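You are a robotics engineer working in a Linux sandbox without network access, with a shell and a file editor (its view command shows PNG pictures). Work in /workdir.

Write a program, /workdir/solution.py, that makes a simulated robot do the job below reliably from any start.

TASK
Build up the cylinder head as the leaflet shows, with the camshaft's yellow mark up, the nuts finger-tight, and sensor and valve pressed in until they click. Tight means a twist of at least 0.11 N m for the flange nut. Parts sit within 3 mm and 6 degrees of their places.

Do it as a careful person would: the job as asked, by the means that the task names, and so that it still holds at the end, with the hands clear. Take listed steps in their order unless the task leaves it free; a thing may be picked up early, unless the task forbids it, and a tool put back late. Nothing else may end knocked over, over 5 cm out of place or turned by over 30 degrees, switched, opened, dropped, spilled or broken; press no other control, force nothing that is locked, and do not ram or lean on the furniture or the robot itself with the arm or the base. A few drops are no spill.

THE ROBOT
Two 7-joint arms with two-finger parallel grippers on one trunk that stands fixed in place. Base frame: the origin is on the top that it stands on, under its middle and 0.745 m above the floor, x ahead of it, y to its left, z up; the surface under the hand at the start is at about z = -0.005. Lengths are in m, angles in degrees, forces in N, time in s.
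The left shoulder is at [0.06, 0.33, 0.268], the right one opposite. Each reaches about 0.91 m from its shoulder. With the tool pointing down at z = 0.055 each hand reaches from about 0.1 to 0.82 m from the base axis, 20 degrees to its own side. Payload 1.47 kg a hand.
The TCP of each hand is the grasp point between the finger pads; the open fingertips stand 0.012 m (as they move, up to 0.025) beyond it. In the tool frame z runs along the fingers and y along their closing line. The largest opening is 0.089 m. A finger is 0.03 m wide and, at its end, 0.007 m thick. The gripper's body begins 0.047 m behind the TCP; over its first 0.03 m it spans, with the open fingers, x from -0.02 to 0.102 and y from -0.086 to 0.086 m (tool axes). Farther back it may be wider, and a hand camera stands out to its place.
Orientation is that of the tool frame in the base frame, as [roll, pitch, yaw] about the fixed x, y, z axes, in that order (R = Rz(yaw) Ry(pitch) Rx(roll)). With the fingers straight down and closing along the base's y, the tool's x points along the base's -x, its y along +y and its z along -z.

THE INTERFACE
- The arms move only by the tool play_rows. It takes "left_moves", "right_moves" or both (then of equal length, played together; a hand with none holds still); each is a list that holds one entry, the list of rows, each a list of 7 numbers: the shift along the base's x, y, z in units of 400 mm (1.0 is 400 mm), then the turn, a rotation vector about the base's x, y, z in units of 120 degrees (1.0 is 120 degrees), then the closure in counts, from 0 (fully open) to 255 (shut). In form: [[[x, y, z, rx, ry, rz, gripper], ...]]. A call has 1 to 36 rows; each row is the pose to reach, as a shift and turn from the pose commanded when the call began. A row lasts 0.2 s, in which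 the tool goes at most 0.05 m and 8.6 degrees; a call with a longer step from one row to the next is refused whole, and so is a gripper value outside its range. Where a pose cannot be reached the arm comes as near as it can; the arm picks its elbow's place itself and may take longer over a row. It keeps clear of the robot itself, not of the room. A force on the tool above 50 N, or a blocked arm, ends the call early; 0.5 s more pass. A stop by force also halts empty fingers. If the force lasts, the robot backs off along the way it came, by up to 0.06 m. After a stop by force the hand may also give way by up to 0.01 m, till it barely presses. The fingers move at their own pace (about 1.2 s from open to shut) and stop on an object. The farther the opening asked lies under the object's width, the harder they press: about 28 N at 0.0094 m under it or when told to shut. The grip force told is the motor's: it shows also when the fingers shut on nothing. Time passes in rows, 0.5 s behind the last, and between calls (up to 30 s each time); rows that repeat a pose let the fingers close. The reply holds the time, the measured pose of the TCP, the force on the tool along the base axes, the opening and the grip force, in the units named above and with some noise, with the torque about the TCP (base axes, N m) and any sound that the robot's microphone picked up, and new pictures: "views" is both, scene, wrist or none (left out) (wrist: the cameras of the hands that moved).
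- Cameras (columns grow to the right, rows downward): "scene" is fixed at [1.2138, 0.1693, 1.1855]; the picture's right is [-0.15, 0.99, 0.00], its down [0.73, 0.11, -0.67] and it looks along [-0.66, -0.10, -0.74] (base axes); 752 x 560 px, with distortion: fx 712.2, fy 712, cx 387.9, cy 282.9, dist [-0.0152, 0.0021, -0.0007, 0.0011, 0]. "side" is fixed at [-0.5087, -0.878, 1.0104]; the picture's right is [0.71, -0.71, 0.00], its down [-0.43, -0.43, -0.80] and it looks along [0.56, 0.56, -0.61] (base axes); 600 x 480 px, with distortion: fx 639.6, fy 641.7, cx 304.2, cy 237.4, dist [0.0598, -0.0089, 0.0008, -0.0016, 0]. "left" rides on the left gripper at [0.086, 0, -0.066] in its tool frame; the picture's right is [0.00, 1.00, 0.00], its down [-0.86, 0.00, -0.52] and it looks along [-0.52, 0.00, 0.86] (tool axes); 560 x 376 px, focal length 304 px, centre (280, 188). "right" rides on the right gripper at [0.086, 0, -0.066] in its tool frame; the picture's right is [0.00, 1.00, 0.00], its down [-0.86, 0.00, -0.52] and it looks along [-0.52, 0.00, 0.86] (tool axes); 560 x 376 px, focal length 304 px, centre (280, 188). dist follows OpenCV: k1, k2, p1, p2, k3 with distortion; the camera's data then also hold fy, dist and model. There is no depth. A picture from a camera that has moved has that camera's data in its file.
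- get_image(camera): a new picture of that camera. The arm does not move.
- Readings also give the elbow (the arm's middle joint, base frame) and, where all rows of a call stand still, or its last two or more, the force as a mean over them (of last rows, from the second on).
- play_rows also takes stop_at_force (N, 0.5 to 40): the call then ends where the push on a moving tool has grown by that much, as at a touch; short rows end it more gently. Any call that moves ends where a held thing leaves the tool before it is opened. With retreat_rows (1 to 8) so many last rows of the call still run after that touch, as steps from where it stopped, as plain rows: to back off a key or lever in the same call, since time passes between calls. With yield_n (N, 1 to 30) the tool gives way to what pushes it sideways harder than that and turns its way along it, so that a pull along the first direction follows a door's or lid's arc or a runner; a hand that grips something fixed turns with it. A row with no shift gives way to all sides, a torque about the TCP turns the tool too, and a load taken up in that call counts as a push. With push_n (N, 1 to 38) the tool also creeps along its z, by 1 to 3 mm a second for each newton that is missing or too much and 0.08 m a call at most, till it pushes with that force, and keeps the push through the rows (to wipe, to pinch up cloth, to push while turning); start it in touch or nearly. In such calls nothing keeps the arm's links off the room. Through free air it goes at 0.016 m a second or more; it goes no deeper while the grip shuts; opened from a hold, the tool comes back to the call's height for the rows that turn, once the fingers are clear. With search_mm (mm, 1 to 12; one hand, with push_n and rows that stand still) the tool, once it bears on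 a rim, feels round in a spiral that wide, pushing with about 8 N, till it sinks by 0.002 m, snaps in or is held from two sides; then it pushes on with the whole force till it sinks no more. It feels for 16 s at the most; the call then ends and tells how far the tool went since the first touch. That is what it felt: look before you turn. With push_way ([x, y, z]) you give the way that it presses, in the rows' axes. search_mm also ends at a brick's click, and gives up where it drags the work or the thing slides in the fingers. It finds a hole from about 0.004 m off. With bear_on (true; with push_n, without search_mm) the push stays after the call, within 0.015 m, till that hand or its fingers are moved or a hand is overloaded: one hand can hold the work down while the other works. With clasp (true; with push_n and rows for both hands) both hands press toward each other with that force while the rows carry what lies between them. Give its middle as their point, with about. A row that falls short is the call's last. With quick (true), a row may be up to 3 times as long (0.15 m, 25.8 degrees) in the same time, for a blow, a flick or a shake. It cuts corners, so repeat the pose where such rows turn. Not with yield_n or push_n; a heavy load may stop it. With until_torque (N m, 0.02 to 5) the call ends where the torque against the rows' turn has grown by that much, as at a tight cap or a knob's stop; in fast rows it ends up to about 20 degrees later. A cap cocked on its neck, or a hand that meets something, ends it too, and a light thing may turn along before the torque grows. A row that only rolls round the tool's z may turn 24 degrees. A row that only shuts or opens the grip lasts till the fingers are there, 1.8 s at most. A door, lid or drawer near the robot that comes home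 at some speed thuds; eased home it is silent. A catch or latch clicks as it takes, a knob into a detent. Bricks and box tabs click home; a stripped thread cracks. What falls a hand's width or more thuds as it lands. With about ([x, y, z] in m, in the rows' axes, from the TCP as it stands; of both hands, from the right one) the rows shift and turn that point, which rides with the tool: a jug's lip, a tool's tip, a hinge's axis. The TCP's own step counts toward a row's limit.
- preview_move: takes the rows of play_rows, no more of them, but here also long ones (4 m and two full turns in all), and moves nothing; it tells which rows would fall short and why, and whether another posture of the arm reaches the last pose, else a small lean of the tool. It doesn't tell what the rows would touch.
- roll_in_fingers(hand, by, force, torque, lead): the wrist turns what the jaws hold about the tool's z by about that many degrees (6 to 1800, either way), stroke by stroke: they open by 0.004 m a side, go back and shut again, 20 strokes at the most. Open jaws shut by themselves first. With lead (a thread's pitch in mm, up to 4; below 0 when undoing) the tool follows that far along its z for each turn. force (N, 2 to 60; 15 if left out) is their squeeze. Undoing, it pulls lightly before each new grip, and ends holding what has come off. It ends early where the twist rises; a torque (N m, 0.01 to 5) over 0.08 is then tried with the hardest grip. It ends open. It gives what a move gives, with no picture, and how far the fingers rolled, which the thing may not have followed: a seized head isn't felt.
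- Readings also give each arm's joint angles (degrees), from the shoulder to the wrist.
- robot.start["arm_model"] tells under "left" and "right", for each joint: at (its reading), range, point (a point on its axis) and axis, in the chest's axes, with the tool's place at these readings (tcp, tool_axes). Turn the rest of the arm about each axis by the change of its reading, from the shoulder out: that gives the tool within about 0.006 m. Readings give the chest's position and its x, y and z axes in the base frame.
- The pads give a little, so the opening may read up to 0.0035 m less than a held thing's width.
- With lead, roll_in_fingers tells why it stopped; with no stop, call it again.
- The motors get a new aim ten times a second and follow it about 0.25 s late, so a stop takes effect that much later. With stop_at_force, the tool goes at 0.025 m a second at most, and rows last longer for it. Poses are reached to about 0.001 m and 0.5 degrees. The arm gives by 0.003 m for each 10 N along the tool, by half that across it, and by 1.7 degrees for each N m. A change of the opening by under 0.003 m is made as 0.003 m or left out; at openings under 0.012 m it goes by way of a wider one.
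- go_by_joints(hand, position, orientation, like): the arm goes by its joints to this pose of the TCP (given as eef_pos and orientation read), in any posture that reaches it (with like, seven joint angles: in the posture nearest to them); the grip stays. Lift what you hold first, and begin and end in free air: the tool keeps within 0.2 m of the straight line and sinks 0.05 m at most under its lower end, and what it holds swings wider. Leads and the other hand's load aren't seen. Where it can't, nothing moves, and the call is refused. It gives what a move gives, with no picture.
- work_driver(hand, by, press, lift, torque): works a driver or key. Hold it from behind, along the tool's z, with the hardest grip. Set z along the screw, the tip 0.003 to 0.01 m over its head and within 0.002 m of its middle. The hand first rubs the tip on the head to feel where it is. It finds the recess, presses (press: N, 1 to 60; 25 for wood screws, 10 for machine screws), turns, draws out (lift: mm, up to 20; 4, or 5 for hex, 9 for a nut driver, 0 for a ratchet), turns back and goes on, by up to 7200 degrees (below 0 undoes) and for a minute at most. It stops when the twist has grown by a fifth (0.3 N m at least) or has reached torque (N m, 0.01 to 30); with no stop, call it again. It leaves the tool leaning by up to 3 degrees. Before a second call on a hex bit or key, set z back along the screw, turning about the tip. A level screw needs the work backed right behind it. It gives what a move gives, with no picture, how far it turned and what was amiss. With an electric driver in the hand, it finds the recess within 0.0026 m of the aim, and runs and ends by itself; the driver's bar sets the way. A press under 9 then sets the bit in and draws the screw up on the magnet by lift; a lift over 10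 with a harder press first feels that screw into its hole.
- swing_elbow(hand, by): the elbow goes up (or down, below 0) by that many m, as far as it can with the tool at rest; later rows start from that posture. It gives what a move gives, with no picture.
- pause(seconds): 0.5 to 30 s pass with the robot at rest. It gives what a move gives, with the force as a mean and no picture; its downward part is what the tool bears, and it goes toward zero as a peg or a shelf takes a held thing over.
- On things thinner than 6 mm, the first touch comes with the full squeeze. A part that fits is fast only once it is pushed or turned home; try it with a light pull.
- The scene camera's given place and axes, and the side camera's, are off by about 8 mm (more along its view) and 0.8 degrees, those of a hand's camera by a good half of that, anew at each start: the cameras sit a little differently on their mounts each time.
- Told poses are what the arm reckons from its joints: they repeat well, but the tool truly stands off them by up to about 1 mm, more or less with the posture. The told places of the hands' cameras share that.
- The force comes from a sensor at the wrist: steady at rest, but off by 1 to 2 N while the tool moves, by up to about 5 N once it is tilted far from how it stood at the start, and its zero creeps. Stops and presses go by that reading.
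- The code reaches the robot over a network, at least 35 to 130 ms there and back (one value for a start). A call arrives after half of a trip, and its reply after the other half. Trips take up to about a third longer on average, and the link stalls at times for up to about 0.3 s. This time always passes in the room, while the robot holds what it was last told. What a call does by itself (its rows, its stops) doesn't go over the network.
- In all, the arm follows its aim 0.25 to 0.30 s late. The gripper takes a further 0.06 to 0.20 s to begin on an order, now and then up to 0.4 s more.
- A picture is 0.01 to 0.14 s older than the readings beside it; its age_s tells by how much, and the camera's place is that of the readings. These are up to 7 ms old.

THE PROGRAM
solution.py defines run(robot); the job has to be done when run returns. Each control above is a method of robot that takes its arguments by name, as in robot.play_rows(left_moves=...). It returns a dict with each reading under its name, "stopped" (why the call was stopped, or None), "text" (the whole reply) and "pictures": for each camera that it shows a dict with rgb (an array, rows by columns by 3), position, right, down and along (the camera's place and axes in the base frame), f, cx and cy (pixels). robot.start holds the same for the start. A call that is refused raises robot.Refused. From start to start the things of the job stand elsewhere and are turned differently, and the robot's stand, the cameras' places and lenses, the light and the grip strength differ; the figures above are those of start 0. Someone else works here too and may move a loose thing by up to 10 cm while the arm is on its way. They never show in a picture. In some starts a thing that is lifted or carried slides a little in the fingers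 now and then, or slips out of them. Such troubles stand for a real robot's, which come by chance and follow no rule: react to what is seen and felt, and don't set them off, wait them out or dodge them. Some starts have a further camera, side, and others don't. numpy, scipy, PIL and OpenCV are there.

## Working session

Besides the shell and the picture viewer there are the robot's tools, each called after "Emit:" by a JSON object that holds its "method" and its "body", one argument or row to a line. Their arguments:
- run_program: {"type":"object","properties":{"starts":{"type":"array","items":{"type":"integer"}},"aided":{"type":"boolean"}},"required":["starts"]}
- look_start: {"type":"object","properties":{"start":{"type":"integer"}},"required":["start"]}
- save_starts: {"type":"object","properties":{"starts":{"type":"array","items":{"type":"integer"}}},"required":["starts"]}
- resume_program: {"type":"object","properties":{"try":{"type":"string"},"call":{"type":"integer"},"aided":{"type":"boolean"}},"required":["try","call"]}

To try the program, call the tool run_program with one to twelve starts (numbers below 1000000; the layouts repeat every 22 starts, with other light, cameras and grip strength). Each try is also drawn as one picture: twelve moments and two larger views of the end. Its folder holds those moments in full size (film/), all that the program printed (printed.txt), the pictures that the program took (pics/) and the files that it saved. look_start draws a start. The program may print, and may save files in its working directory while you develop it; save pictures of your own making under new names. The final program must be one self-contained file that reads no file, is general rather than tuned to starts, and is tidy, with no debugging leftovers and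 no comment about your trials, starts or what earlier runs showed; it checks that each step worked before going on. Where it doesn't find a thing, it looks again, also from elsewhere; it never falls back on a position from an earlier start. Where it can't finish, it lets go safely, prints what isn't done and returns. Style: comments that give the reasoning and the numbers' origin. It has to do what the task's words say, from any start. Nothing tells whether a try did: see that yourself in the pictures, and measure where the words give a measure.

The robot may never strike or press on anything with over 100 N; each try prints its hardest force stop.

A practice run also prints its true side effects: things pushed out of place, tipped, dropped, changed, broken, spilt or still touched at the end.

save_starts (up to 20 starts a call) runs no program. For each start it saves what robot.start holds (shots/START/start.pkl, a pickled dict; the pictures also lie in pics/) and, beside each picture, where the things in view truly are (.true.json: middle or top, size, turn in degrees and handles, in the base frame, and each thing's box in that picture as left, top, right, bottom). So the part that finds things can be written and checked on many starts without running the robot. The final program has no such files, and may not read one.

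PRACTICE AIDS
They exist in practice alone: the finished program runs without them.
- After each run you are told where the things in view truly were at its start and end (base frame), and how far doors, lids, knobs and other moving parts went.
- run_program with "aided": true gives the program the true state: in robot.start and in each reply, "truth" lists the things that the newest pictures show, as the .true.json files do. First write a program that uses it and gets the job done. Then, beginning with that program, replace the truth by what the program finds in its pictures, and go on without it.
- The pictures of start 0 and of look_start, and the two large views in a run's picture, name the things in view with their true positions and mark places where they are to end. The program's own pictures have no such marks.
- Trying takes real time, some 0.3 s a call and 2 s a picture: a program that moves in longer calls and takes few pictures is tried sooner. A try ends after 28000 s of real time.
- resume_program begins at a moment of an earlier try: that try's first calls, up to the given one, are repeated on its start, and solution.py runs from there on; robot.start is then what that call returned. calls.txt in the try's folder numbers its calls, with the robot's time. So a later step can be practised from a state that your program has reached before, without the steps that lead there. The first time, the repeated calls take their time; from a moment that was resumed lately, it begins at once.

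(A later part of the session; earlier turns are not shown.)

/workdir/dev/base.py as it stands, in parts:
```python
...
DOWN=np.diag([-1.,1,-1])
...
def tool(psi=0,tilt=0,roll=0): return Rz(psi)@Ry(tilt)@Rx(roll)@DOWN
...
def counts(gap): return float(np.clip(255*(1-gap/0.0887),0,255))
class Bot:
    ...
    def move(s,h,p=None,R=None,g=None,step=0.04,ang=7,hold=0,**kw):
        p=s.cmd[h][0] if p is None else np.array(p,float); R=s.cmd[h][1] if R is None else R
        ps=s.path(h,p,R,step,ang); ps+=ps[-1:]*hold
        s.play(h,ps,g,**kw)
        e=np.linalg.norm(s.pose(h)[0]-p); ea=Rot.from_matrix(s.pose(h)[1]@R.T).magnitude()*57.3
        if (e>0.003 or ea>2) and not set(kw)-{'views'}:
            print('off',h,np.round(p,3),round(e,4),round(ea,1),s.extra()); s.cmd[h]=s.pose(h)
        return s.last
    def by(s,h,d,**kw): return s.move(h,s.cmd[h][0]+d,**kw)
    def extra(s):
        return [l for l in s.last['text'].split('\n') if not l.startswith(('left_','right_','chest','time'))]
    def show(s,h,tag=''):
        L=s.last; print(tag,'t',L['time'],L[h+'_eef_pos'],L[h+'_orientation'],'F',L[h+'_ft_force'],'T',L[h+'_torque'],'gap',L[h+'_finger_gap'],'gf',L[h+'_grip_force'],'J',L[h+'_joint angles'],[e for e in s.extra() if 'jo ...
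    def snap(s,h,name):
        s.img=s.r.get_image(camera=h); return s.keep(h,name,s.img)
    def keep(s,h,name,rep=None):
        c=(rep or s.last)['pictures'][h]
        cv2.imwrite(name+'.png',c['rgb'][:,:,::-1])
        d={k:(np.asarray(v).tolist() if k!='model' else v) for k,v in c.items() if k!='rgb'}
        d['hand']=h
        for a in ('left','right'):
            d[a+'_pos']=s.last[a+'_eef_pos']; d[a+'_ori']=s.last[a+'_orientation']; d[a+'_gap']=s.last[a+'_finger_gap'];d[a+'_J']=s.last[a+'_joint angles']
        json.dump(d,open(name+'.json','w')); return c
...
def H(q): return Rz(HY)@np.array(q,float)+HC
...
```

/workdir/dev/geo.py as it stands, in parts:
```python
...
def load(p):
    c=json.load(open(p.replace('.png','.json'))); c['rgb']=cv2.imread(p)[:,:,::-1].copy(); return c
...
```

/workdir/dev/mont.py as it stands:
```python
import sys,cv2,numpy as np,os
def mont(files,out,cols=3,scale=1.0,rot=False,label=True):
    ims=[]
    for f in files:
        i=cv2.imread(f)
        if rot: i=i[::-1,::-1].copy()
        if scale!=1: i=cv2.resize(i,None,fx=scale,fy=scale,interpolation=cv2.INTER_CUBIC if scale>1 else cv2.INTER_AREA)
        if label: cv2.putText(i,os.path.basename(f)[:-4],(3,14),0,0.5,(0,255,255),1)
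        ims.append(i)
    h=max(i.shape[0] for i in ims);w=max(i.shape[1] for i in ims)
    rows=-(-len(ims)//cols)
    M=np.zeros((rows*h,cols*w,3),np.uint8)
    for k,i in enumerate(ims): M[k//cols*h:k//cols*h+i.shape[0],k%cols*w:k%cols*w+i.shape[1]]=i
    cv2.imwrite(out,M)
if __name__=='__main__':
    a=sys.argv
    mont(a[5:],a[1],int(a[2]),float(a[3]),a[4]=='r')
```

View /workdir/v/a.png

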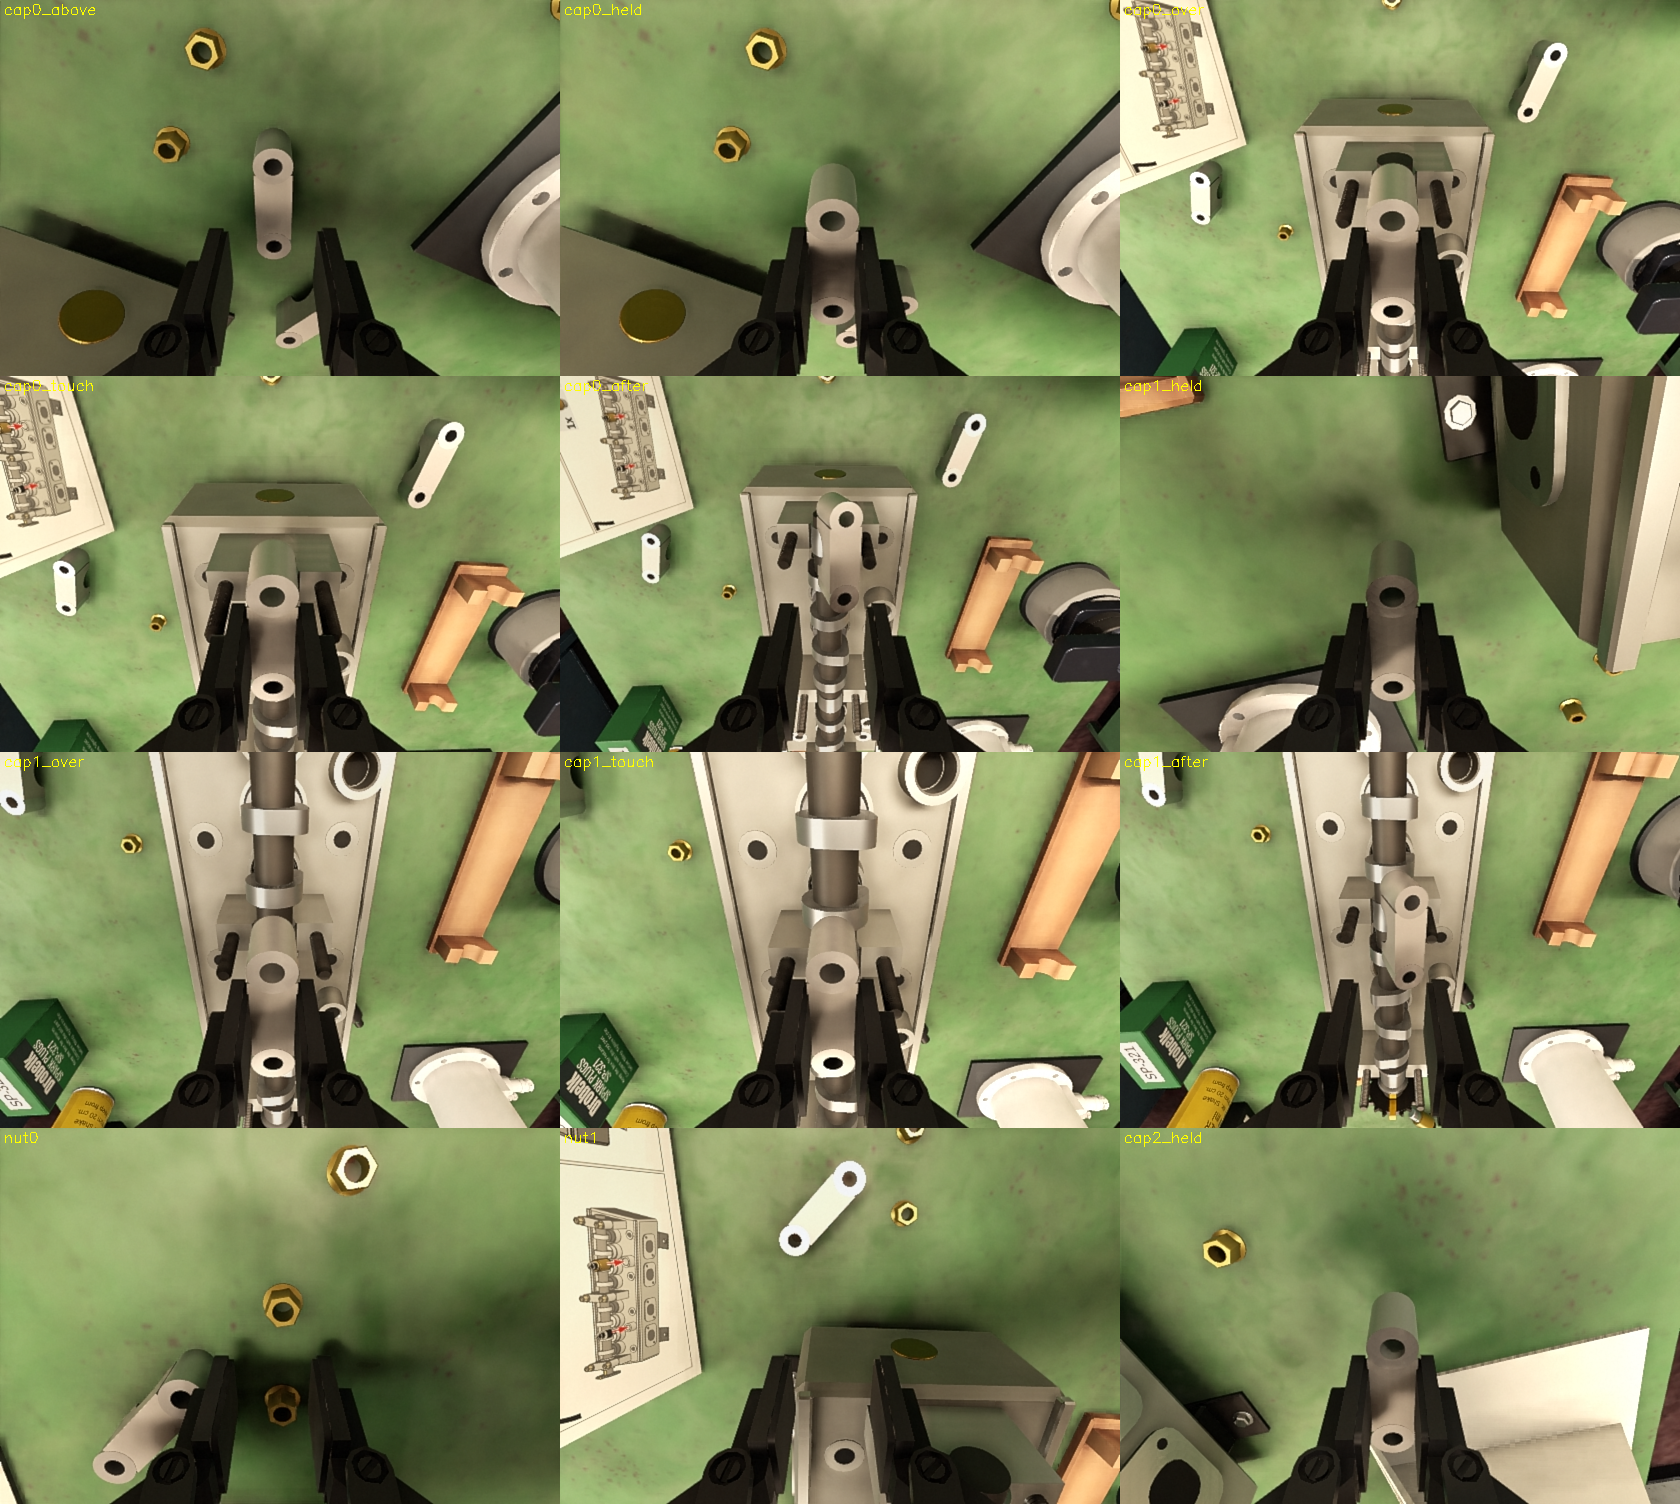

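```bash
cd /workdir
python - <<'E'
import pickle,numpy as np
s=pickle.load(open('shots/0/start.pkl','rb'))
print(s.keys())
import pprint; pprint.pprint(s['arm_model'],width=200)
for k in range(0,6):
    s=pickle.load(open(f'shots/{k}/start.pkl','rb'))
    print(k,s['left_joint angles'],s['left_eef_pos'],s['right_joint angles'],s['right_eef_pos'],s['chest position'],s['chest axes'])
E
```

```text
dict_keys(['stopped', 'text', 'time', 'left_eef_pos', 'left_orientation', 'left_ft_force', 'left_torque', 'left_finger_gap', 'left_grip_force', 'left_joint angles', 'left_elbow', 'right_eef_pos', 'right_orientation', 'right_ft_force', 'right_torque', 'right_finger_gap', 'right_grip_force', 'right_joint angles', 'right_elbow', 'chest position', 'chest axes', 'pictures', 'arm_model'])
{'left': {'at': [68.4, -53.52, -33.21, 119.98, -27.36, 106.58, -141.27],
          'axis': [[0.0, 0.0, -1.0], [0.9298, 0.3682, 0.0], [0.296, -0.7476, -0.5945], [0.658, 0.6108, -0.4404], [-0.7477, 0.5994, -0.2857], [0.6255, 0.7802, 0.0], [-0.0002, 0.0002, 1.0]],
          'point': [[0.06, 0.33, 0.0], [0.06, 0.33, 0.0], [-0.0267, 0.549, 0.1742], [0.0096, 0.5354, 0.2095], [0.2726, 0.3701, 0.3734], [0.2726, 0.3701, 0.3734], [0.332, 0.3226, 0.2764]],
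          'range': [[-175.0, 175.0], [-116.0, 118.0], [-175.0, 175.0], [-3.0, 181.0], [-175.0, 175.0], [-95.0, 178.0], [-175.0, 175.0]],
          'slides': [False, False, False, False, False, False, False],
          'tcp': [0.332, 0.3225, 0.1266],
          'tool_axes': [[-1.0, -0.0002, -0.0002], [-0.0002, 1.0, -0.0002], [0.0002, -0.0002, -1.0]]},
 'right': {'at': [40.2, 0.87, 5.7, 89.86, -0.14, 89.29, -133.98],
           'axis': [[0.0, 0.0, 1.0], [-0.6455, 0.7638, 0.0], [0.0116, 0.0098, 0.9999], [-0.7182, 0.6959, 0.0015], [0.6958, 0.7181, -0.0127], [-0.7182, 0.6958, -0.001], [0.0005, -0.0009, -1.0]],
           'point': [[0.06, -0.33, 0.0], [0.06, -0.33, 0.0], [0.0634, -0.3271, 0.293], [0.0999, -0.2894, 0.2922], [0.339, -0.0428, 0.3654], [0.339, -0.0428, 0.3654], [0.3919, 0.0117, 0.2683]],
           'range': [[-175.0, 175.0], [-116.0, 118.0], [-175.0, 175.0], [-3.0, 181.0], [-175.0, 175.0], [-95.0, 178.0], [-175.0, 175.0]],
           'slides': [False, False, False, False, False, False, False],
           'tcp': [0.392, 0.0115, 0.1185],
           'tool_axes': [[-1.0, 0.0021, -0.0005], [0.0021, 1.0, -0.0009], [0.0005, -0.0009, -1.0]]}}
0 [68.4, -53.5, -33.2, 120.0, -27.4, 106.6, -141.3] [0.3321, 0.3226, 0.3948] [40.2, 0.9, 5.7, 89.9, -0.1, 89.3, -134.0] [0.3919, 0.0114, 0.3864] [-0.0, 0.0001, 0.268] [[1.0, -0.0002, 0.0], [0.0002, 1.0, 0.0], [0.0, 0.0, 1.0]]
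1 [48.2, -17.8, -10.8, 110.8, -3.3, 86.7, -142.0] [0.3758, 0.1096, 0.3736] [63.5, -33.2, -45.9, 114.6, -23.2, 89.9, -157.4] [0.4338, -0.3296, 0.3571] [0.0001, -0.0001, 0.268] [[1.0, 0.0, 0.0], [0.0, 1.0, 0.0], [0.0, 0.0, 1.0]]
2 [67.0, -46.6, -34.0, 117.9, -24.6, 102.1, -143.4] [0.3524, 0.3001, 0.3948] [42.4, -17.4, 4.1, 106.5, 1.2, 91.0, -133.7] [0.3162, -0.0499, 0.3997] [-0.0002, 0.0001, 0.2681] [[1.0, 0.0002, 0.0], [-0.0002, 1.0, 0.0], [0.0, 0.0, 1.0]]
3 [63.2, -41.7, -23.9, 119.3, -15.8, 99.6, -137.8] [0.3188, 0.2273, 0.4022] [43.5, -14.6, -6.0, 104.9, -1.5, 89.6, -142.2] [0.3798, -0.0959, 0.3934] [-0.0001, 0.0001, 0.2679] [[1.0, -0.0003, 0.0], [0.0003, 1.0, 0.0], [0.0, 0.0, 1.0]]
4 [46.4, -40.1, -25.9, 126.2, -16.3, 90.7, -154.2] [0.3574, 0.2941, 0.3554] [29.9, 9.1, 11.0, 91.5, -1.8, 79.6, -138.9] [0.4623, 0.0058, 0.317] [-0.0001, -0.0001, 0.2681] [[1.0, -0.0004, 0.0], [0.0004, 1.0, 0.0], [0.0, 0.0, 1.0]]
5 [52.5, -45.9, -27.5, 119.5, -19.9, 102.3, -151.9] [0.3315, 0.3226, 0.4021] [37.4, -8.7, 3.2, 108.8, 0.5, 79.9, -139.6] [0.3889, -0.0459, 0.3346] [-0.0, 0.0, 0.268] [[1.0, 0.0, 0.0], [0.0, 1.0, 0.0], [0.0, 0.0, 1.0]]
```

```bash
cd /workdir && cat > dev/kin.py <<'E'
def turn(axis, angle):
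    """Rotation matrices about unit axes by angles in radians; both may be stacks."""
    return Rot.from_rotvec(np.asarray(axis) * np.asarray(angle)[..., None]).as_matrix()


def unit(v):
    return v / np.maximum(np.linalg.norm(v, axis=-1, keepdims=True), 1e-12)


def dot(a, b):
    return (a * b).sum(-1)


def apply(R, v):
    return (R @ np.asarray(v)[..., None])[..., 0]


def angle_about(axis, a, b):
    """The turn about the axis that takes direction a nearest to direction b."""
    return np.arctan2(dot(axis, np.cross(a, b)), dot(a, b) - dot(axis, a) * dot(axis, b))


class Arm:
    def __init__(self, start, hand):
        model = start['arm_model'][hand]
        chest, origin = np.array(start['chest axes']).T, np.array(start['chest position'])
        self.range = np.array(model['range'])
        self.axis = unit(np.array(model['axis']) @ chest.T)
        self.point = np.array(model['point']) @ chest.T + origin
        self.tcp = chest @ model['tcp'] + origin
        self.axes = Rot.from_matrix(chest @ np.array(model['tool_axes']).T).as_matrix()
        links = self.links(-np.array(model['at']))
        self.axis = np.array([R @ a for (R, t), a in zip(links, self.axis)])
        self.point = np.array([R @ p + t for (R, t), p in zip(links, self.point)])
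        self.tcp, self.axes = links[6][0] @ self.tcp + links[6][1], links[6][0] @ self.axes

    def links(self, q):
        """Each link's motion (R, t) away from the zero posture; q in degrees, one set or many."""
        q = np.radians(q)
        R, t, out = np.eye(3), np.zeros(3), []
        for k in range(7):
            step = turn(self.axis[k], q[..., k])
            R, t = R @ step, t + apply(R, self.point[k] - step @ self.point[k])
            out.append((R, t))
        return out

    def pose(self, q):
        R, t = self.links(q)[6]
        return R @ self.tcp + t, R @ self.axes

    def joints(self, q):
        return np.stack([R @ p + t for (R, t), p in zip(self.links(q), self.point)], -2)

    def postures(self, p, R):
        a, S, E, W = self.axis, self.point[1], self.point[3], self.point[5]
        q7 = np.radians(np.arange(-168, 169, 3.0))
        R6 = R @ self.axes.T @ turn(a[6], -q7)
        reach = p + R @ self.axes.T @ (self.point[6] - self.tcp) + R6 @ (W - self.point[6]) - S
        upper, fore = np.linalg.norm(S - E), np.linalg.norm(W - E)
        bend = (upper**2 + fore**2 - dot(reach, reach)) / (2 * upper * fore)
        q4 = angle_about(a[3], W - E, S - E) - np.arccos(np.clip(bend, -1, 1))
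        q4 = (q4 + np.pi / 2) % (2 * np.pi) - np.pi / 2
        R4 = turn(a[3], q4)
        u0, u = unit(E - S + R4 @ (W - E)), unit(reach)
        normal = unit(np.cross(u0, u))
        swing = turn(normal, angle_about(normal, u0, u))
        a5, a6 = apply(swing, R4 @ a[4]), R6 @ a[5]
        fixed = dot(u, a5) * dot(u, a6)
        c, s = dot(a5, a6) - fixed, dot(np.cross(u, a5), a6)
        cosine = -fixed / np.maximum(np.hypot(c, s), 1e-9)
        found = []
        for branch in (1, -1):
            R3 = turn(u, np.arctan2(s, c) + branch * np.arccos(np.clip(cosine, -1, 1))) @ swing
            wrist = np.swapaxes(R3 @ R4, 1, 2) @ R6
            q5 = angle_about(a[4], a[5], wrist @ a[5])
            q6 = -angle_about(a[5], a[4], a[4] @ wrist)
            for side in (1, -1):
                a2 = side * unit(np.cross(a[0], R3 @ a[2]))
                q1 = angle_about(a[0], a[1], a2)
                q2 = angle_about(a2, a[2], R3 @ a[2])
                q3 = -angle_about(a[2], a[1], apply(np.swapaxes(R3, 1, 2), a2))
                found.append(np.degrees(np.c_[q1, q2, q3, q4, q5, q6, q7])[(abs(bend) < 1) & (abs(cosine) < 1)])
        q = np.concatenate(found)
        return q[((q > self.range[:, 0] + 3) & (q < self.range[:, 1] - 3)).all(1)]
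E
cat > dev/tk.py <<'E'
exec(open('dev/base.py').read()); exec(open('dev/kin.py').read())
import time
s=pickle.load(open('shots/0/start.pkl','rb'))
for h in ('left','right'):
    A=Arm(s,h); print(A.axis,A.point,A.tcp,A.axes,sep='\n')
    print(A.pose(np.array(s[h+'_joint angles'])))
    for p,R in [(s[h+'_eef_pos'],DOWN),([.3,0,.2],tool(90)),([.176,-.196,.036],tool(254)),([.176,-.196,.036],tool(254,20))]:
        t=time.time(); q=A.postures(np.array(p),R); t=time.time()-t
        if len(q)==0: print('none'); continue
        P,RR=A.pose(q); e=A.joints(q)[:,3,2]
        print(len(q),t,abs(P-p).max(),abs(RR-R).max(),q[np.argsort(-e)[:3]],e.max())
E
python dev/tk.py
```

```text
[[ 0.      0.     -1.    ]
 [ 0.0001  1.     -0.    ]
 [ 0.     -0.     -1.    ]
 [ 0.0001  1.      0.    ]
 [ 0.0001 -0.     -1.    ]
 [ 0.0002  1.     -0.    ]
 [ 0.0001  0.     -1.    ]]
[[ 0.0601  0.3301  0.268 ]
 [ 0.0601  0.3301  0.268 ]
 [ 0.0601  0.3301  0.561 ]
 [ 0.1125  0.3301  0.561 ]
 [ 0.035   0.3301  0.9036]
 [ 0.035   0.3301  0.9036]
 [-0.0411  0.3302  1.0006]]
[-0.0411  0.3302  1.1504]
[[-1.     -0.0002 -0.0001]
 [ 0.0002 -1.     -0.    ]
 [-0.0001 -0.      1.    ]]
(array([0.3321, 0.3226, 0.3945]), array([[-1.    ,  0.0006,  0.0001],
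       [ 0.0006,  1.    ,  0.0011],
       [-0.0001,  0.0011, -1.    ]]))
181 0.001293182373046875 8.74027352932294e-05 0.00010910955916933635 [[  57.8819  -14.1692  -43.6596   99.7136  170.2712  -90.6409   15.    ]
 [-122.1181   14.1692  136.3404   99.7136  170.2712  -90.6409   15.    ]
 [ -54.9267  -14.2128   43.7012   99.7264 -170.2303  -90.6515  -12.    ]] 0.5614018031573231
122 0.0010590553283691406 7.847395647447852e-05 0.00010676969604382646 [[ 54.0209  -9.8624  -0.0261 132.4048  -0.0034  57.4621 -36.    ]
 [ 35.5832 -10.3631  17.6785 132.379    3.7138  57.5636 -39.    ]
 [ 72.4509 -10.3673 -17.7231 132.3812  -3.7207  57.5628 -33.    ]] 0.5656869822922455
93 0.001013040542602539 8.3475944085587e-05 9.780269520561841e-05 [[  74.9609   28.7103    2.7491  112.2528   -2.09     39.0876  153.    ]
 [  80.4161   28.717    -3.0089  112.2499    2.2955   39.0932  150.    ]
 [-110.4679  -28.9802 -171.5125  112.1941   -6.4809   39.2763  156.    ]] 0.49983457130497677
38 0.001008749008178711 7.498347005657768e-05 9.721170692073011e-05 [[ 82.0623  40.853   -1.4768  89.6014  -7.9945  67.9619 159.    ]
 [ 76.4954  41.0175   5.619   89.4446 -12.78    68.5991 162.    ]
 [-92.4752 -41.1461 171.5774  89.6857  -3.247   67.6213 156.    ]] 0.45534376213165423
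[[ 0.      0.      1.    ]
 [ 0.0002  1.      0.    ]
 [ 0.     -0.      1.    ]
 [ 0.0001  1.     -0.    ]
 [ 0.     -0.      1.    ]
 [ 0.0002  1.     -0.    ]
 [ 0.      0.0001  1.    ]]
[[ 0.0599 -0.3299  0.268 ]
 [ 0.0599 -0.3299  0.268 ]
 [ 0.06   -0.3299  0.561 ]
 [ 0.1124 -0.3299  0.561 ]
 [ 0.0349 -0.3299  0.9036]
 [ 0.0349 -0.3299  0.9036]
 [-0.0411 -0.3298  1.0006]]
[-0.0411 -0.3297  1.1504]
[[-1.     -0.      0.    ]
 [ 0.     -1.      0.0001]
 [ 0.      0.0001  1.    ]]
(array([0.3918, 0.0116, 0.3859]), array([[-1.    ,  0.002 , -0.001 ],
       [ 0.002 ,  1.    , -0.0014],
       [ 0.001 , -0.0014, -1.    ]]))
79 0.0010223388671875 4.519068497071954e-05 5.7802724591855734e-05 [[ -83.5672   -1.2935  128.5894   89.9396    1.014    89.2523 -135.    ]
 [  96.4328    1.2935  -51.4106   89.9396    1.014    89.2523 -135.    ]
 [ 153.006    -2.945  -105.0052   89.9254   -2.8417   89.311  -132.    ]] 0.5602136200384624
116 0.0009899139404296875 5.4935374945740134e-05 5.916388028538651e-05 [[  54.3077   -9.8719   -0.3322  132.4016   -0.0633   57.4688  144.    ]
 [  35.8583  -10.3568   17.3837  132.378     3.6529   57.5666  141.    ]
 [-144.1417   10.3568 -162.6163  132.378     3.6529   57.5666  141.    ]] 0.5656889627183035
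98 0.0010058879852294922 5.5202337409077096e-05 5.692289341058254e-05 [[  -9.7691   -4.1734   55.3976  158.0111 -171.7131  -24.5855  144.    ]
 [ 170.2309    4.1734 -124.6024  158.0111 -171.7131  -24.5855  144.    ]
 [ 112.0351   -4.7109  -58.9364  158.0839  170.3019  -24.6603  168.    ]] 0.5624190481991418
64 0.0010035037994384766 6.259533894942271e-05 5.762950197238381e-05 [[  35.2226  -16.5899  -36.015   177.9765 -135.8256  -13.766    63.    ]
 [-144.7774   16.5899  143.985   177.9765 -135.8256  -13.766    63.    ]
 [  37.7954  -16.8031  -37.5523  177.4802 -137.8439  -13.4126   66.    ]] 0.5609584195192275
```

```bash
cd /workdir && cat dev/kin.py >> dev/base.py && cat >> dev/base.py <<'E'
ARM={}
def go(b,h,p,R,quiet=True):
    if h not in ARM: ARM[h]=Arm(b.r.start if 'arm_model' in b.r.start else pickle.load(open('/workdir/shots/0/start.pkl','rb')),h)
    q=ARM[h].postures(np.array(p,float),R)
    cost=abs(q[:,2])+0.3*abs(q[:,4])+3*np.maximum(0,20-abs(q[:,5]))+3*np.maximum(0,q[:,3]-165)+3*np.maximum(0,abs(q[:,6])-150)
    like=q[cost.argmin()]; t=b.last['time']; q0=b.last[h+'_joint angles']
    b.last=b.r.go_by_joints(hand=h,position=[float(x) for x in p],orientation=[float(x) for x in Rot.from_matrix(R).as_euler('xyz',degrees=True)],like=[float(x) for x in like])
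    b.cmd[h]=(np.array(p,float),R)
    print('go',h,np.round(p,3),'dt',round(b.last['time']-t,1),'dq',np.abs(like-q0).max().round(),'like',like.round(),'got',b.last[h+'_joint angles'],'err',((b.pose(h)[0]-p)*1000).round(1),[e for e in b.extra() if 'joints allow' not in e])
def carry(b,h,p,R,z=0.25,**kw):
    p0=b.cmd[h][0]
    if p0[2]<z-0.001: b.move(h,[p0[0],p0[1],z])
    go(b,h,[p[0],p[1],z],R)
    b.move(h,p,**kw)
E
cat > dev/x8.py <<'E'
def tr(b,n):
    return [(t['centre'],t['yaw'],t['tilt']) for t in b.last.get('truth',[]) if t['name']==n]
def run(robot):
    b=Bot(robot); h='right'
    go(b,'left',[0.3,0.42,0.35],tool(90))
    caps=[((0.241,-0.265),-153,-.167),((0.176,-0.196),164,0),((0.505,-0.094),160,.167)]
    for k,(p,yaw,y) in enumerate(caps):
        psi=yaw+90
        psi=(psi-90)%180+90
        R=tool(psi); print('psi',psi)
        b.g[h]=counts(0.034)
        P=np.array([*p,TZ+0.026-0.010+0.025])
        carry(b,h,P+[0,0,.04],R,hold=3,views='wrist'); b.keep(h,f'cap{k}_above')
        b.move(h,P,stop_at_force=5,hold=1); b.show(h,'down')
        b.move(h,g=255,hold=1); b.show(h,'grip')
        b.by(h,[0,0,.04],step=0.02,hold=2,views='wrist'); b.keep(h,f'cap{k}_held')
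        R=tool(180+HY)
        T=H([0,y,0.042+0.016+0.025])
        carry(b,h,T+[0,0,0.042],R,z=0.26,hold=3,views='wrist'); b.keep(h,f'cap{k}_over'); b.show(h,'over')
        b.move(h,T-[0,0,0.002],stop_at_force=4,hold=1,views='wrist'); b.keep(h,f'cap{k}_touch'); b.show(h,f'touch (expect {T[2]:.4f})'); print(tr(b,'bearing cap'))
        if b.pose(h)[0][2]>T[2]+0.002:
            b.move(h,hold=1,push_n=6,search_mm=3,push_way=[0,0,-1]); b.show(h,'searched')
        b.move(h,g=counts(0.026),hold=1)
        b.by(h,[0,0,.06],views='wrist',hold=2); b.keep(h,f'cap{k}_after'); print(tr(b,'bearing cap'))
    b.move(h,[*b.cmd[h][0][:2],0.28])
    go(b,h,[0.3,-0.25,0.28],tool(90))
E
cat dev/base.py dev/x8.py > solution.py
```

```text
(no output)
```

Emit:
{"method": "resume_program", "body": {
  "try": "runs/010_start0",
  "call": 122,
  "aided": true
}}

```text
start 0: the program ran to its end; ended at 356 s after 38 calls; force stops 0; side effects: none; picture: runs/012_start0/film.png
truly, at the start (base frame, m): exhaust tappet middle [0.234, 0.34, 0.008], turned -69.0 degrees; inlet tappet middle [0.353, 0.438, 0.008], turned -10.0 degrees; inlet tappet middle [0.509, 0.204, 0.008], turned 87.0 degrees; exhaust tappet middle [0.29, 0.315, 0.008], turned 175.0 degrees; exhaust tappet middle [0.259, 0.554, 0.008], turned -17.0 degrees; inlet tappet middle [0.538, 0.354, 0.008], turned 62.0 degrees; inlet tappet middle [0.244, 0.266, 0.008], turned 120.0 degrees; exhaust tappet middle [0.243, 0.401, 0.008], turned -116.0 degrees; camshaft middle [0.108, 0.014, 0.034], turned -96.0 degrees; bearing cap middle [0.505, -0.094, 0.008], turned 160.0 degrees; bearing cap middle [0.176, -0.196, 0.008], turned 164.0 degrees; bearing cap middle [0.241, -0.265, 0.008], turned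 -153.0 degrees; flange nut middle [0.439, -0.03, 0.001], turned -34.0 degrees; flange nut middle [0.352, -0.484, 0.001], turned -48.0 degrees; flange nut middle [0.17, -0.403, 0.001], turned 45.0 degrees; flange nut middle [0.299, -0.314, 0.001], turned -20.0 degrees
truly, at the end (base frame, m): exhaust tappet middle [0.313, 0.133, 0.106], turned -72.0 degrees; inlet tappet middle [0.303, -0.105, 0.106], turned -11.0 degrees; inlet tappet middle [0.305, -0.069, 0.106], turned 84.0 degrees; exhaust tappet middle [0.309, 0.026, 0.106], turned 172.0 degrees; exhaust tappet middle [0.301, -0.141, 0.106], turned -16.0 degrees; inlet tappet middle [0.346, 0.198, 0.009], turned -152.0 degrees; inlet tappet middle [0.312, 0.097, 0.106], turned 118.0 degrees; exhaust tappet middle [0.306, -0.034, 0.106], turned -123.0 degrees; camshaft middle [0.308, 0.005, 0.135], turned -93.0 degrees; bearing cap middle [0.314, 0.163, 0.149], turned 88.0 degrees; bearing cap middle [0.308, -0.003, 0.149], turned 88.0 degrees; bearing cap middle [0.301, -0.17, 0.149], turned -93.0 degrees; flange nut middle [0.439, -0.03, 0.001], turned -34.0 degrees; flange nut middle [0.352, -0.484, 0.001], turned -48.0 degrees; flange nut middle [0.17, -0.403, 0.001], turned 45.0 degrees; flange nut middle [0.299, -0.314, 0.001], turned -20.0 degrees
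[0.02, -0.02, 0.01] gap 0.018 gf 28.1 J [43.6, -10.8, 8.6, 130.0, 1.9, 60.8, 53.7] []
stopped stopped in row 3 (right hand): the force on the tool changed by as much as was asked; the commanded pose now lies on the row's line, as far along as the tool got
touch (expect 0.1765) t 325.4 [0.3083, -0.0039, 0.1767] [179.9, 0.1, -2.6] F [0.2, -0.3, 1.1] T [0.02, 0.05, 0.0] gap 0.018 gf 27.9 J [43.3, -7.7, 9.2, 134.1, 1.6, 53.7, 54.0] ["stopped in row 3 (right hand): the force on the tool changed by as much as was asked; the commanded pose now lies on the row's line, as far along as the tool got"]
[([0.505, -0.094, 0.008], 160.0, 0), ([0.308, -0.003, 0.149], 88.0, 0), ([0.301, -0.17, 0.149], -93.0, 0)]
[([0.505, -0.094, 0.008], 160.0, 0), ([0.308, -0.003, 0.149], 88.0, 0), ([0.301, -0.17, 0.149], -93.0, 0)]
psi 250
go right [ 0.505 -0.094  0.25 ] dt 2.8 dq 96.0 like [ 27.   6.   1. 106.  -0.  68. -42.] got [32.2, 5.6, -4.4, 106.7, 0.3, 67.5, -42.2] err [ 0.2 -0.3 -0.4] []
down t 337.4 [0.505, -0.0936, 0.0361] [179.9, 0.0, 69.9] F [0.3, -0.4, 0.3] T [0.07, 0.05, 0.01] gap 0.034 gf 0.2 J [27.3, 23.5, 0.7, 120.9, -0.6, 35.6, -41.4] []
grip t 339.1 [0.505, -0.0936, 0.0361] [179.9, 0.0, 69.9] F [0.1, -0.2, 0.5] T [0.0, 0.07, 0.0] gap 0.018 gf 27.8 J [27.3, 23.5, 0.7, 120.9, -0.6, 35.6, -41.4] []
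go right [0.316 0.163 0.26 ] dt 3.0 dq 108.0 like [59. 16.  4. 92. -1. 72. 66.] got [57.0, 15.4, 6.5, 92.3, -1.8, 72.1, 66.2] err [-0.4  0.2  0.6] []
over t 346.9 [0.3151, 0.1624, 0.2183] [-179.8, -0.1, -2.3] F [0.5, -0.3, -0.3] T [0.05, 0.07, 0.01] gap 0.018 gf 27.6 J [56.8, 16.6, 6.6, 97.6, -2.1, 65.7, 66.3] []
stopped stopped in row 3 (right hand): the force on the tool changed by as much as was asked; the commanded pose now lies on the row's line, as far along as the tool got
touch (expect 0.1765) t 349.7 [0.3162, 0.1625, 0.177] [-179.8, -0.1, -2.3] F [0.4, -0.4, 0.9] T [0.0, 0.05, 0.0] gap 0.018 gf 27.5 J [56.7, 18.7, 6.7, 101.6, -2.6, 59.6, 66.6] ["stopped in row 3 (right hand): the force on the tool changed by as much as was asked; the commanded pose now lies on the row's line, as far along as the tool got"]
[([0.314, 0.163, 0.149], 88.0, 0), ([0.308, -0.003, 0.149], 88.0, 0), ([0.301, -0.17, 0.149], -93.0, 0)]
[([0.314, 0.163, 0.149], 88.0, 0), ([0.308, -0.003, 0.149], 88.0, 0), ([0.301, -0.17, 0.149], -93.0, 0)]
go right [ 0.3  -0.25  0.28] dt 2.3 dq 61.0 like [ 18. -46.   0. 146.   0.  80. 108.] got [18.0, -45.9, 0.2, 145.9, 0.2, 80.0, 108.0] err [-0.1 -0.2  0. ] []
```

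```bash
cd /workdir && R=runs/012_start0; grep '^go\|^touch\|^searched' $R/printed.txt | cut -c1-260 | head -40; python dev/mont.py v/a.png 3 1.0 n $R/cap0_over.png $R/cap0_touch.png $R/cap0_after.png  $R/cap1_over.png $R/cap1_touch.png $R/cap1_after.png $R/cap2_over.png $R/cap2_touch.png $R/cap2_after.png; tail -2 $R/calls.txt
```

```text
go left [0.3  0.42 0.35] dt 2.2 dq 204.0 like [ 159. -104.   -0.  111.   -0.  173.   69.] got [49.4, -62.6, -34.3, 129.8, -31.5, 105.6, -67.2] err [ 0.1 -0.4  0.9] []
go right [ 0.241 -0.265  0.25 ] dt 4.2 dq 169.0 like [ 21. -61.  -1. 157.  -1.  84.  84.] got [22.0, -61.5, -1.4, 157.2, -1.4, 84.3, 84.7] err [-0.3 -0.3  0.1] []
go right [ 0.301 -0.171  0.26 ] dt 2.6 dq 87.0 like [ 33. -38.   0. 145.   0.  73.  36.] got [32.5, -37.9, 0.8, 144.8, 0.5, 73.0, 35.8] err [-0.2  0.  -0.6] []
touch (expect 0.1765) t 301.6 [0.3005, -0.171, 0.1767] [180.0, -0.1, -2.8] F [0.5, -0.5, 0.7] T [0.03, 0.09, 0.02] gap 0.018 gf 27.7 J [32.1, -33.7, 1.4, 156.0, 0.9, 57.6, 35.6] ["stopped in row 3 (right hand): the force on the tool changed by as much as was a
go right [ 0.176 -0.196  0.25 ] dt 2.0 dq 59.0 like [ 50. -66.  -1. 158.  -1.  87. -24.] got [50.0, -65.6, -0.8, 158.5, -0.5, 87.1, -24.7] err [ 0.1 -0.7  0.3] []
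go right [ 0.308 -0.004  0.26 ] dt 2.2 dq 70.0 like [ 46. -13.   6. 125.   2.  68.  54.] got [43.7, -12.5, 8.3, 124.8, 2.0, 67.7, 53.8] err [-0.5  0.6 -0.6] []
touch (expect 0.1765) t 325.4 [0.3083, -0.0039, 0.1767] [179.9, 0.1, -2.6] F [0.2, -0.3, 1.1] T [0.02, 0.05, 0.0] gap 0.018 gf 27.9 J [43.3, -7.7, 9.2, 134.1, 1.6, 53.7, 54.0] ["stopped in row 3 (right hand): the force on the tool changed by as much as was ask
go right [ 0.505 -0.094  0.25 ] dt 2.8 dq 96.0 like [ 27.   6.   1. 106.  -0.  68. -42.] got [32.2, 5.6, -4.4, 106.7, 0.3, 67.5, -42.2] err [ 0.2 -0.3 -0.4] []
go right [0.316 0.163 0.26 ] dt 3.0 dq 108.0 like [59. 16.  4. 92. -1. 72. 66.] got [57.0, 15.4, 6.5, 92.3, -1.8, 72.1, 66.2] err [-0.4  0.2  0.6] []
touch (expect 0.1765) t 349.7 [0.3162, 0.1625, 0.177] [-179.8, -0.1, -2.3] F [0.4, -0.4, 0.9] T [0.0, 0.05, 0.0] gap 0.018 gf 27.5 J [56.7, 18.7, 6.7, 101.6, -2.6, 59.6, 66.6] ["stopped in row 3 (right hand): the force on the tool changed by as much as was ask
go right [ 0.3  -0.25  0.28] dt 2.3 dq 61.0 like [ 18. -46.   0. 146.   0.  80. 108.] got [18.0, -45.9, 0.2, 145.9, 0.2, 80.0, 108.0] err [-0.1 -0.2  0. ] []
159 353.6 s play_rows
160 355.9 s go_by_joints
```

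View /workdir/v/a.png

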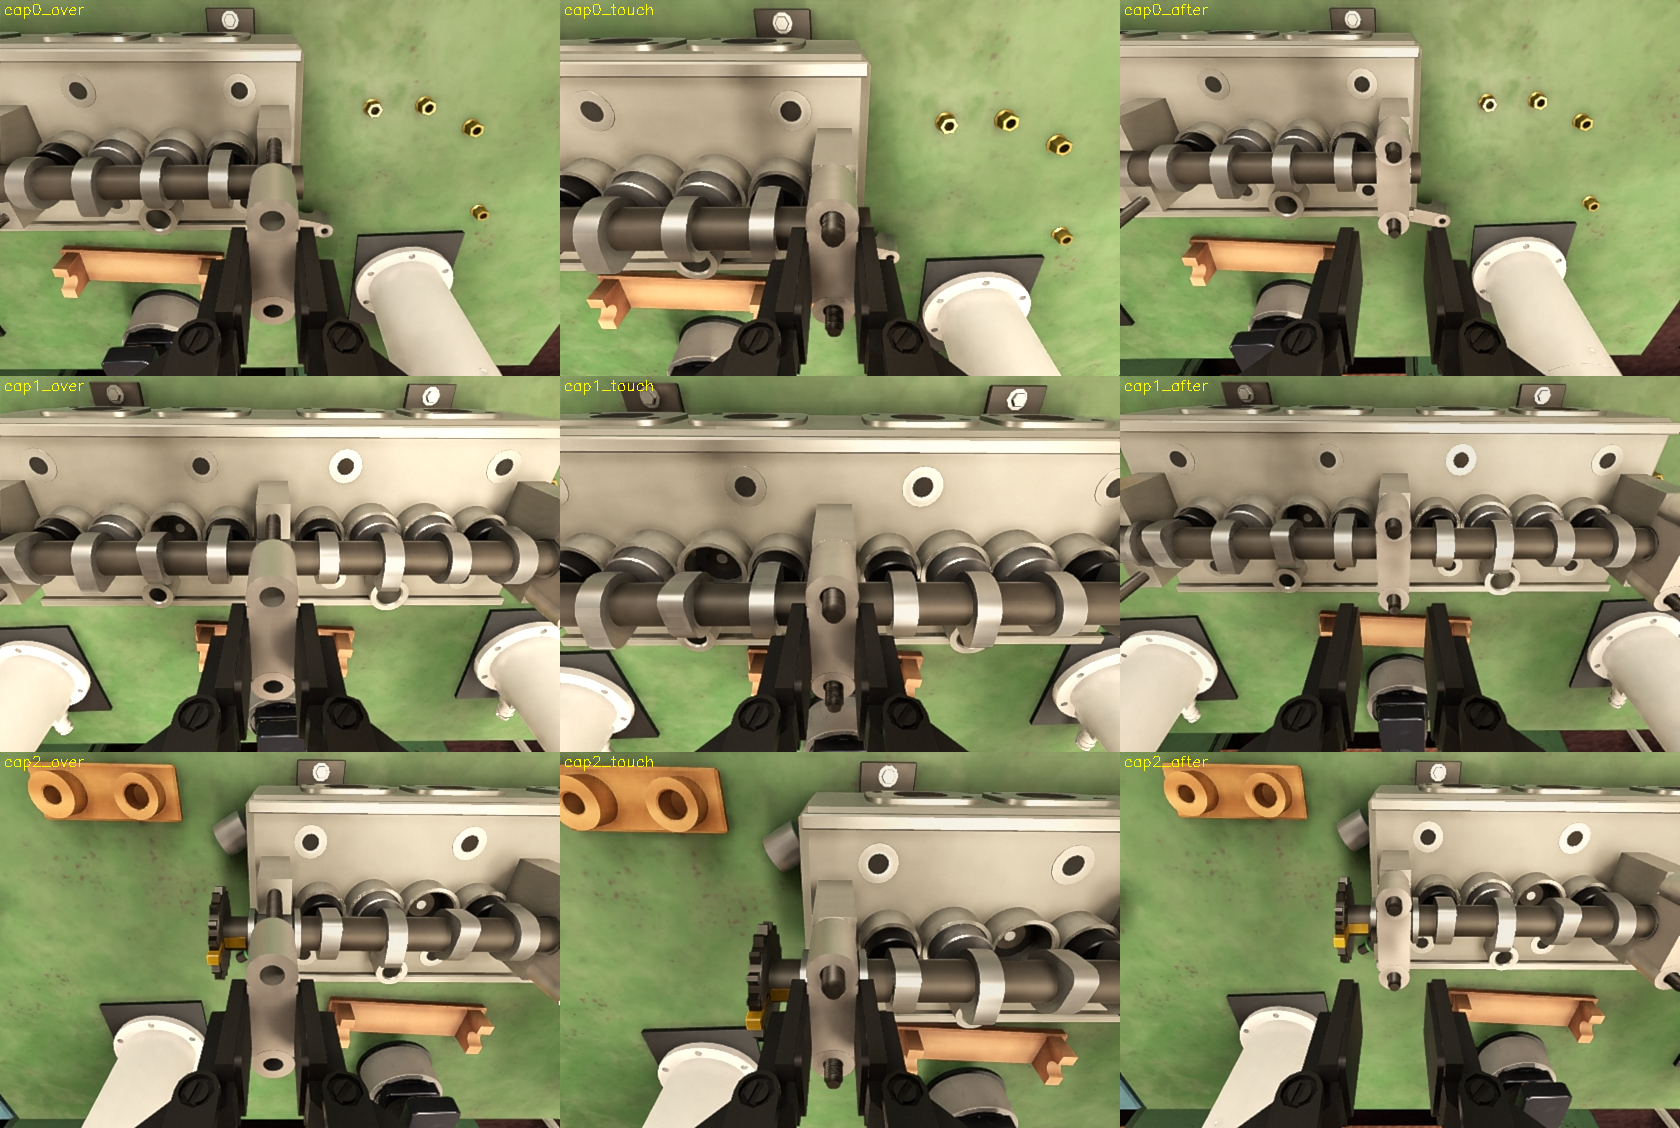

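```bash
cd /workdir
sed -i 's/cost=abs(q\[:,2\])+0.3/cost=0.5*abs(q[:,0])+abs(q[:,2])+0.3/' dev/base.py
cat > dev/x9.py <<'E'
def tr(b,n):
    return [(t['centre'],t['yaw'],t['tilt']) for t in b.last.get('truth',[]) if t['name']==n]
def run(robot):
    b=Bot(robot); h='right'
    nuts=[((0.299,-0.314),-20,.024,-.167),((0.352,-0.484),-48,-.024,-.167)]
    for k,(p,yaw,x,y) in enumerate(nuts):
        psi=(yaw-90)%60+90
        R=tool(psi); print('psi',psi)
        b.g[h]=counts(0.028)
        P=np.array([*p,TZ+0.004+0.025])
        carry(b,h,P+[0,0,.03],R,hold=3,views='wrist'); b.keep(h,f'nut{k}_above')
        b.move(h,P,stop_at_force=5,hold=1); b.show(h,'down')
        b.move(h,g=255,hold=1); b.show(h,'grip')
        b.by(h,[0,0,.03],step=0.02,hold=2,views='wrist'); b.keep(h,f'nut{k}_held'); print(tr(b,'flange nut'))
        R=tool(180+HY)
        T=H([x,y,0.078+0.004+0.025])
        carry(b,h,T+[0,0,0.005],R,z=0.26,hold=3,views='wrist'); b.keep(h,f'nut{k}_over'); b.show(h,'over')
        b.move(h,T-[0,0,0.010],stop_at_force=3,hold=1,step=0.002,views='wrist'); b.keep(h,f'nut{k}_touch'); b.show(h,f'touch (tip at {T[2]:.4f})'); print(tr(b,'flange nut'))
        for n in range(4):
            b.last=robot.roll_in_fingers(hand=h,by=1800 if k==0 else 720,lead=1.25,torque=0.16); b.show(h,'rolled')
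            b.snap(h,f'nut{k}_roll{n}'); print([(t['centre'],t['yaw'],t['tilt']) for t in b.img['truth'] if t['name']=='flange nut'])
            if 'twist' in b.last['text'] or 'torque' in ' '.join(b.extra()): break
        b.cmd[h]=b.pose(h); b.g[h]=counts(b.last[h+'_finger_gap'])
        b.by(h,[0,0,.04],views='wrist',hold=2); b.keep(h,f'nut{k}_after'); print(tr(b,'flange nut'))
    b.move(h,[*b.cmd[h][0][:2],0.28])
E
cat dev/base.py dev/x9.py > solution.py
```

```text
(no output)
```

Emit:
{"method": "resume_program", "body": {
  "try": "runs/012_start0",
  "call": 160,
  "aided": true
}}

```text
start 0: the program ran to its end; ended at 716 s after 36 calls; force stops 0; side effects: none; picture: runs/013_start0/film.png
truly, at the start (base frame, m): exhaust tappet middle [0.234, 0.34, 0.008], turned -69.0 degrees; inlet tappet middle [0.353, 0.438, 0.008], turned -10.0 degrees; inlet tappet middle [0.509, 0.204, 0.008], turned 87.0 degrees; exhaust tappet middle [0.29, 0.315, 0.008], turned 175.0 degrees; exhaust tappet middle [0.259, 0.554, 0.008], turned -17.0 degrees; inlet tappet middle [0.538, 0.354, 0.008], turned 62.0 degrees; inlet tappet middle [0.244, 0.266, 0.008], turned 120.0 degrees; exhaust tappet middle [0.243, 0.401, 0.008], turned -116.0 degrees; camshaft middle [0.108, 0.014, 0.034], turned -96.0 degrees; bearing cap middle [0.505, -0.094, 0.008], turned 160.0 degrees; bearing cap middle [0.176, -0.196, 0.008], turned 164.0 degrees; bearing cap middle [0.241, -0.265, 0.008], turned -153.0 degrees; flange nut middle [0.439, -0.03, 0.001], turned -34.0 degrees; flange nut middle [0.352, -0.484, 0.001], turned -48.0 degrees; flange nut middle [0.17, -0.403, 0.001], turned 45.0 degrees; flange nut middle [0.299, -0.314, 0.001], turned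 -20.0 degrees
truly, at the end (base frame, m): exhaust tappet middle [0.313, 0.133, 0.106], turned -72.0 degrees; inlet tappet middle [0.303, -0.105, 0.106], turned -11.0 degrees; inlet tappet middle [0.305, -0.069, 0.106], turned 84.0 degrees; exhaust tappet middle [0.309, 0.026, 0.106], turned 172.0 degrees; exhaust tappet middle [0.301, -0.141, 0.106], turned -16.0 degrees; inlet tappet middle [0.346, 0.198, 0.009], turned -152.0 degrees; inlet tappet middle [0.312, 0.097, 0.106], turned 118.0 degrees; exhaust tappet middle [0.306, -0.034, 0.106], turned -123.0 degrees; camshaft middle [0.308, 0.005, 0.135], turned -93.0 degrees; bearing cap middle [0.314, 0.163, 0.149], turned 88.0 degrees; bearing cap middle [0.308, -0.003, 0.149], turned 88.0 degrees; bearing cap middle [0.301, -0.17, 0.149], turned -93.0 degrees; flange nut middle [0.439, -0.03, 0.001], turned -34.0 degrees; flange nut middle [0.276, -0.17, 0.168], turned -12.0 degrees; flange nut middle [0.17, -0.403, 0.001], turned 45.0 degrees; flange nut middle [0.324, -0.172, 0.168], turned 61.0 degrees
ke [ 36. -42.   0. 147.   0.  75.  39.] got [35.0, -42.3, 1.1, 147.3, 0.9, 74.8, 38.2] err [-0.2  0.  -0.2] []
over t 546.8 [0.2764, -0.17, 0.2053] [-179.8, 0.0, -2.7] F [0.5, 0.3, 0.1] T [-0.04, 0.07, 0.01] gap 0.015 gf 28.3 J [34.6, -40.7, 1.6, 155.4, 1.3, 65.2, 38.0] []
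stopped stopped in row 6 (right hand): the force on the tool changed by as much as was asked; the commanded pose now lies on the row's line, as far along as the tool got
touch (tip at 0.2005) t 548.5 [0.2768, -0.1704, 0.1985] [-179.9, 0.0, -2.8] F [0.8, 0.2, 0.7] T [-0.08, 0.06, 0.01] gap 0.015 gf 28.1 J [34.5, -40.2, 1.7, 156.2, 1.3, 63.9, 38.0] ["stopped in row 6 (right hand): the force on the tool changed by as much as was asked; the commanded pose now lies on the row's line, as far along as the tool got"]
[([0.439, -0.03, 0.001], -34.0, 0), ([0.276, -0.17, 0.175], -4.0, 0), ([0.17, -0.403, 0.001], 45.0, 0), ([0.324, -0.172, 0.168], 61.0, 0)]
rolled t 598.3 [0.2764, -0.1701, 0.1965] [179.9, 0.3, -2.8] F [0.2, 0.2, 0.4] T [-0.04, 0.03, 0.01] gap 0.0241 gf 0.1 J [21.9, -40.8, 13.2, 156.0, 9.6, 64.6, 30.6] ['fingers rolled: 720.0', 'strokes: 6']
[([0.439, -0.03, 0.001], -34.0, 0), ([0.276, -0.17, 0.173], -2.0, 0), ([0.17, -0.403, 0.001], 45.0, 0), ([0.324, -0.172, 0.168], 61.0, 0)]
rolled t 649.1 [0.2771, -0.1699, 0.1944] [179.5, 0.1, -3.4] F [0.5, 0.0, 0.0] T [0.01, 0.08, 0.02] gap 0.0241 gf 0.1 J [20.9, -40.5, 14.4, 156.0, 9.9, 64.3, 31.0] ['fingers rolled: 720.0', 'strokes: 6']
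[([0.439, -0.03, 0.001], -34.0, 0), ([0.276, -0.17, 0.17], -1.0, 0), ([0.17, -0.403, 0.001], 45.0, 0), ([0.324, -0.172, 0.168], 61.0, 0)]
rolled t 699.0 [0.2766, -0.1702, 0.1916] [179.4, 0.2, -3.3] F [0.3, -0.2, 0.3] T [0.05, 0.05, 0.02] gap 0.0241 gf 0.0 J [20.5, -40.4, 14.9, 156.4, 10.2, 63.9, 30.7] ['fingers rolled: 720.0', 'strokes: 6']
[([0.439, -0.03, 0.001], -34.0, 0), ([0.276, -0.17, 0.168], 5.0, 0), ([0.17, -0.403, 0.001], 45.0, 0), ([0.324, -0.172, 0.168], 61.0, 0)]
rolled t 713.0 [0.2769, -0.1701, 0.1916] [179.5, 0.7, 18.5] F [0.2, 0.0, 0.2] T [0.0, 0.03, 0.01] gap 0.0231 gf 0.1 J [25.2, -39.3, 10.6, 156.2, 7.1, 63.7, 11.6] ['fingers rolled: 30.0', 'strokes: 2', 'stopped: the twist at the wrist rose to the torque asked for']
[([0.439, -0.03, 0.001], -34.0, 0), ([0.276, -0.17, 0.168], -12.0, 0), ([0.17, -0.403, 0.001], 45.0, 0), ([0.324, -0.172, 0.168], 61.0, 0)]
[([0.439, -0.03, 0.001], -34.0, 0), ([0.276, -0.17, 0.168], -12.0, 0), ([0.17, -0.403, 0.001], 45.0, 0), ([0.324, -0.172, 0.168], 61.0, 0)]
```

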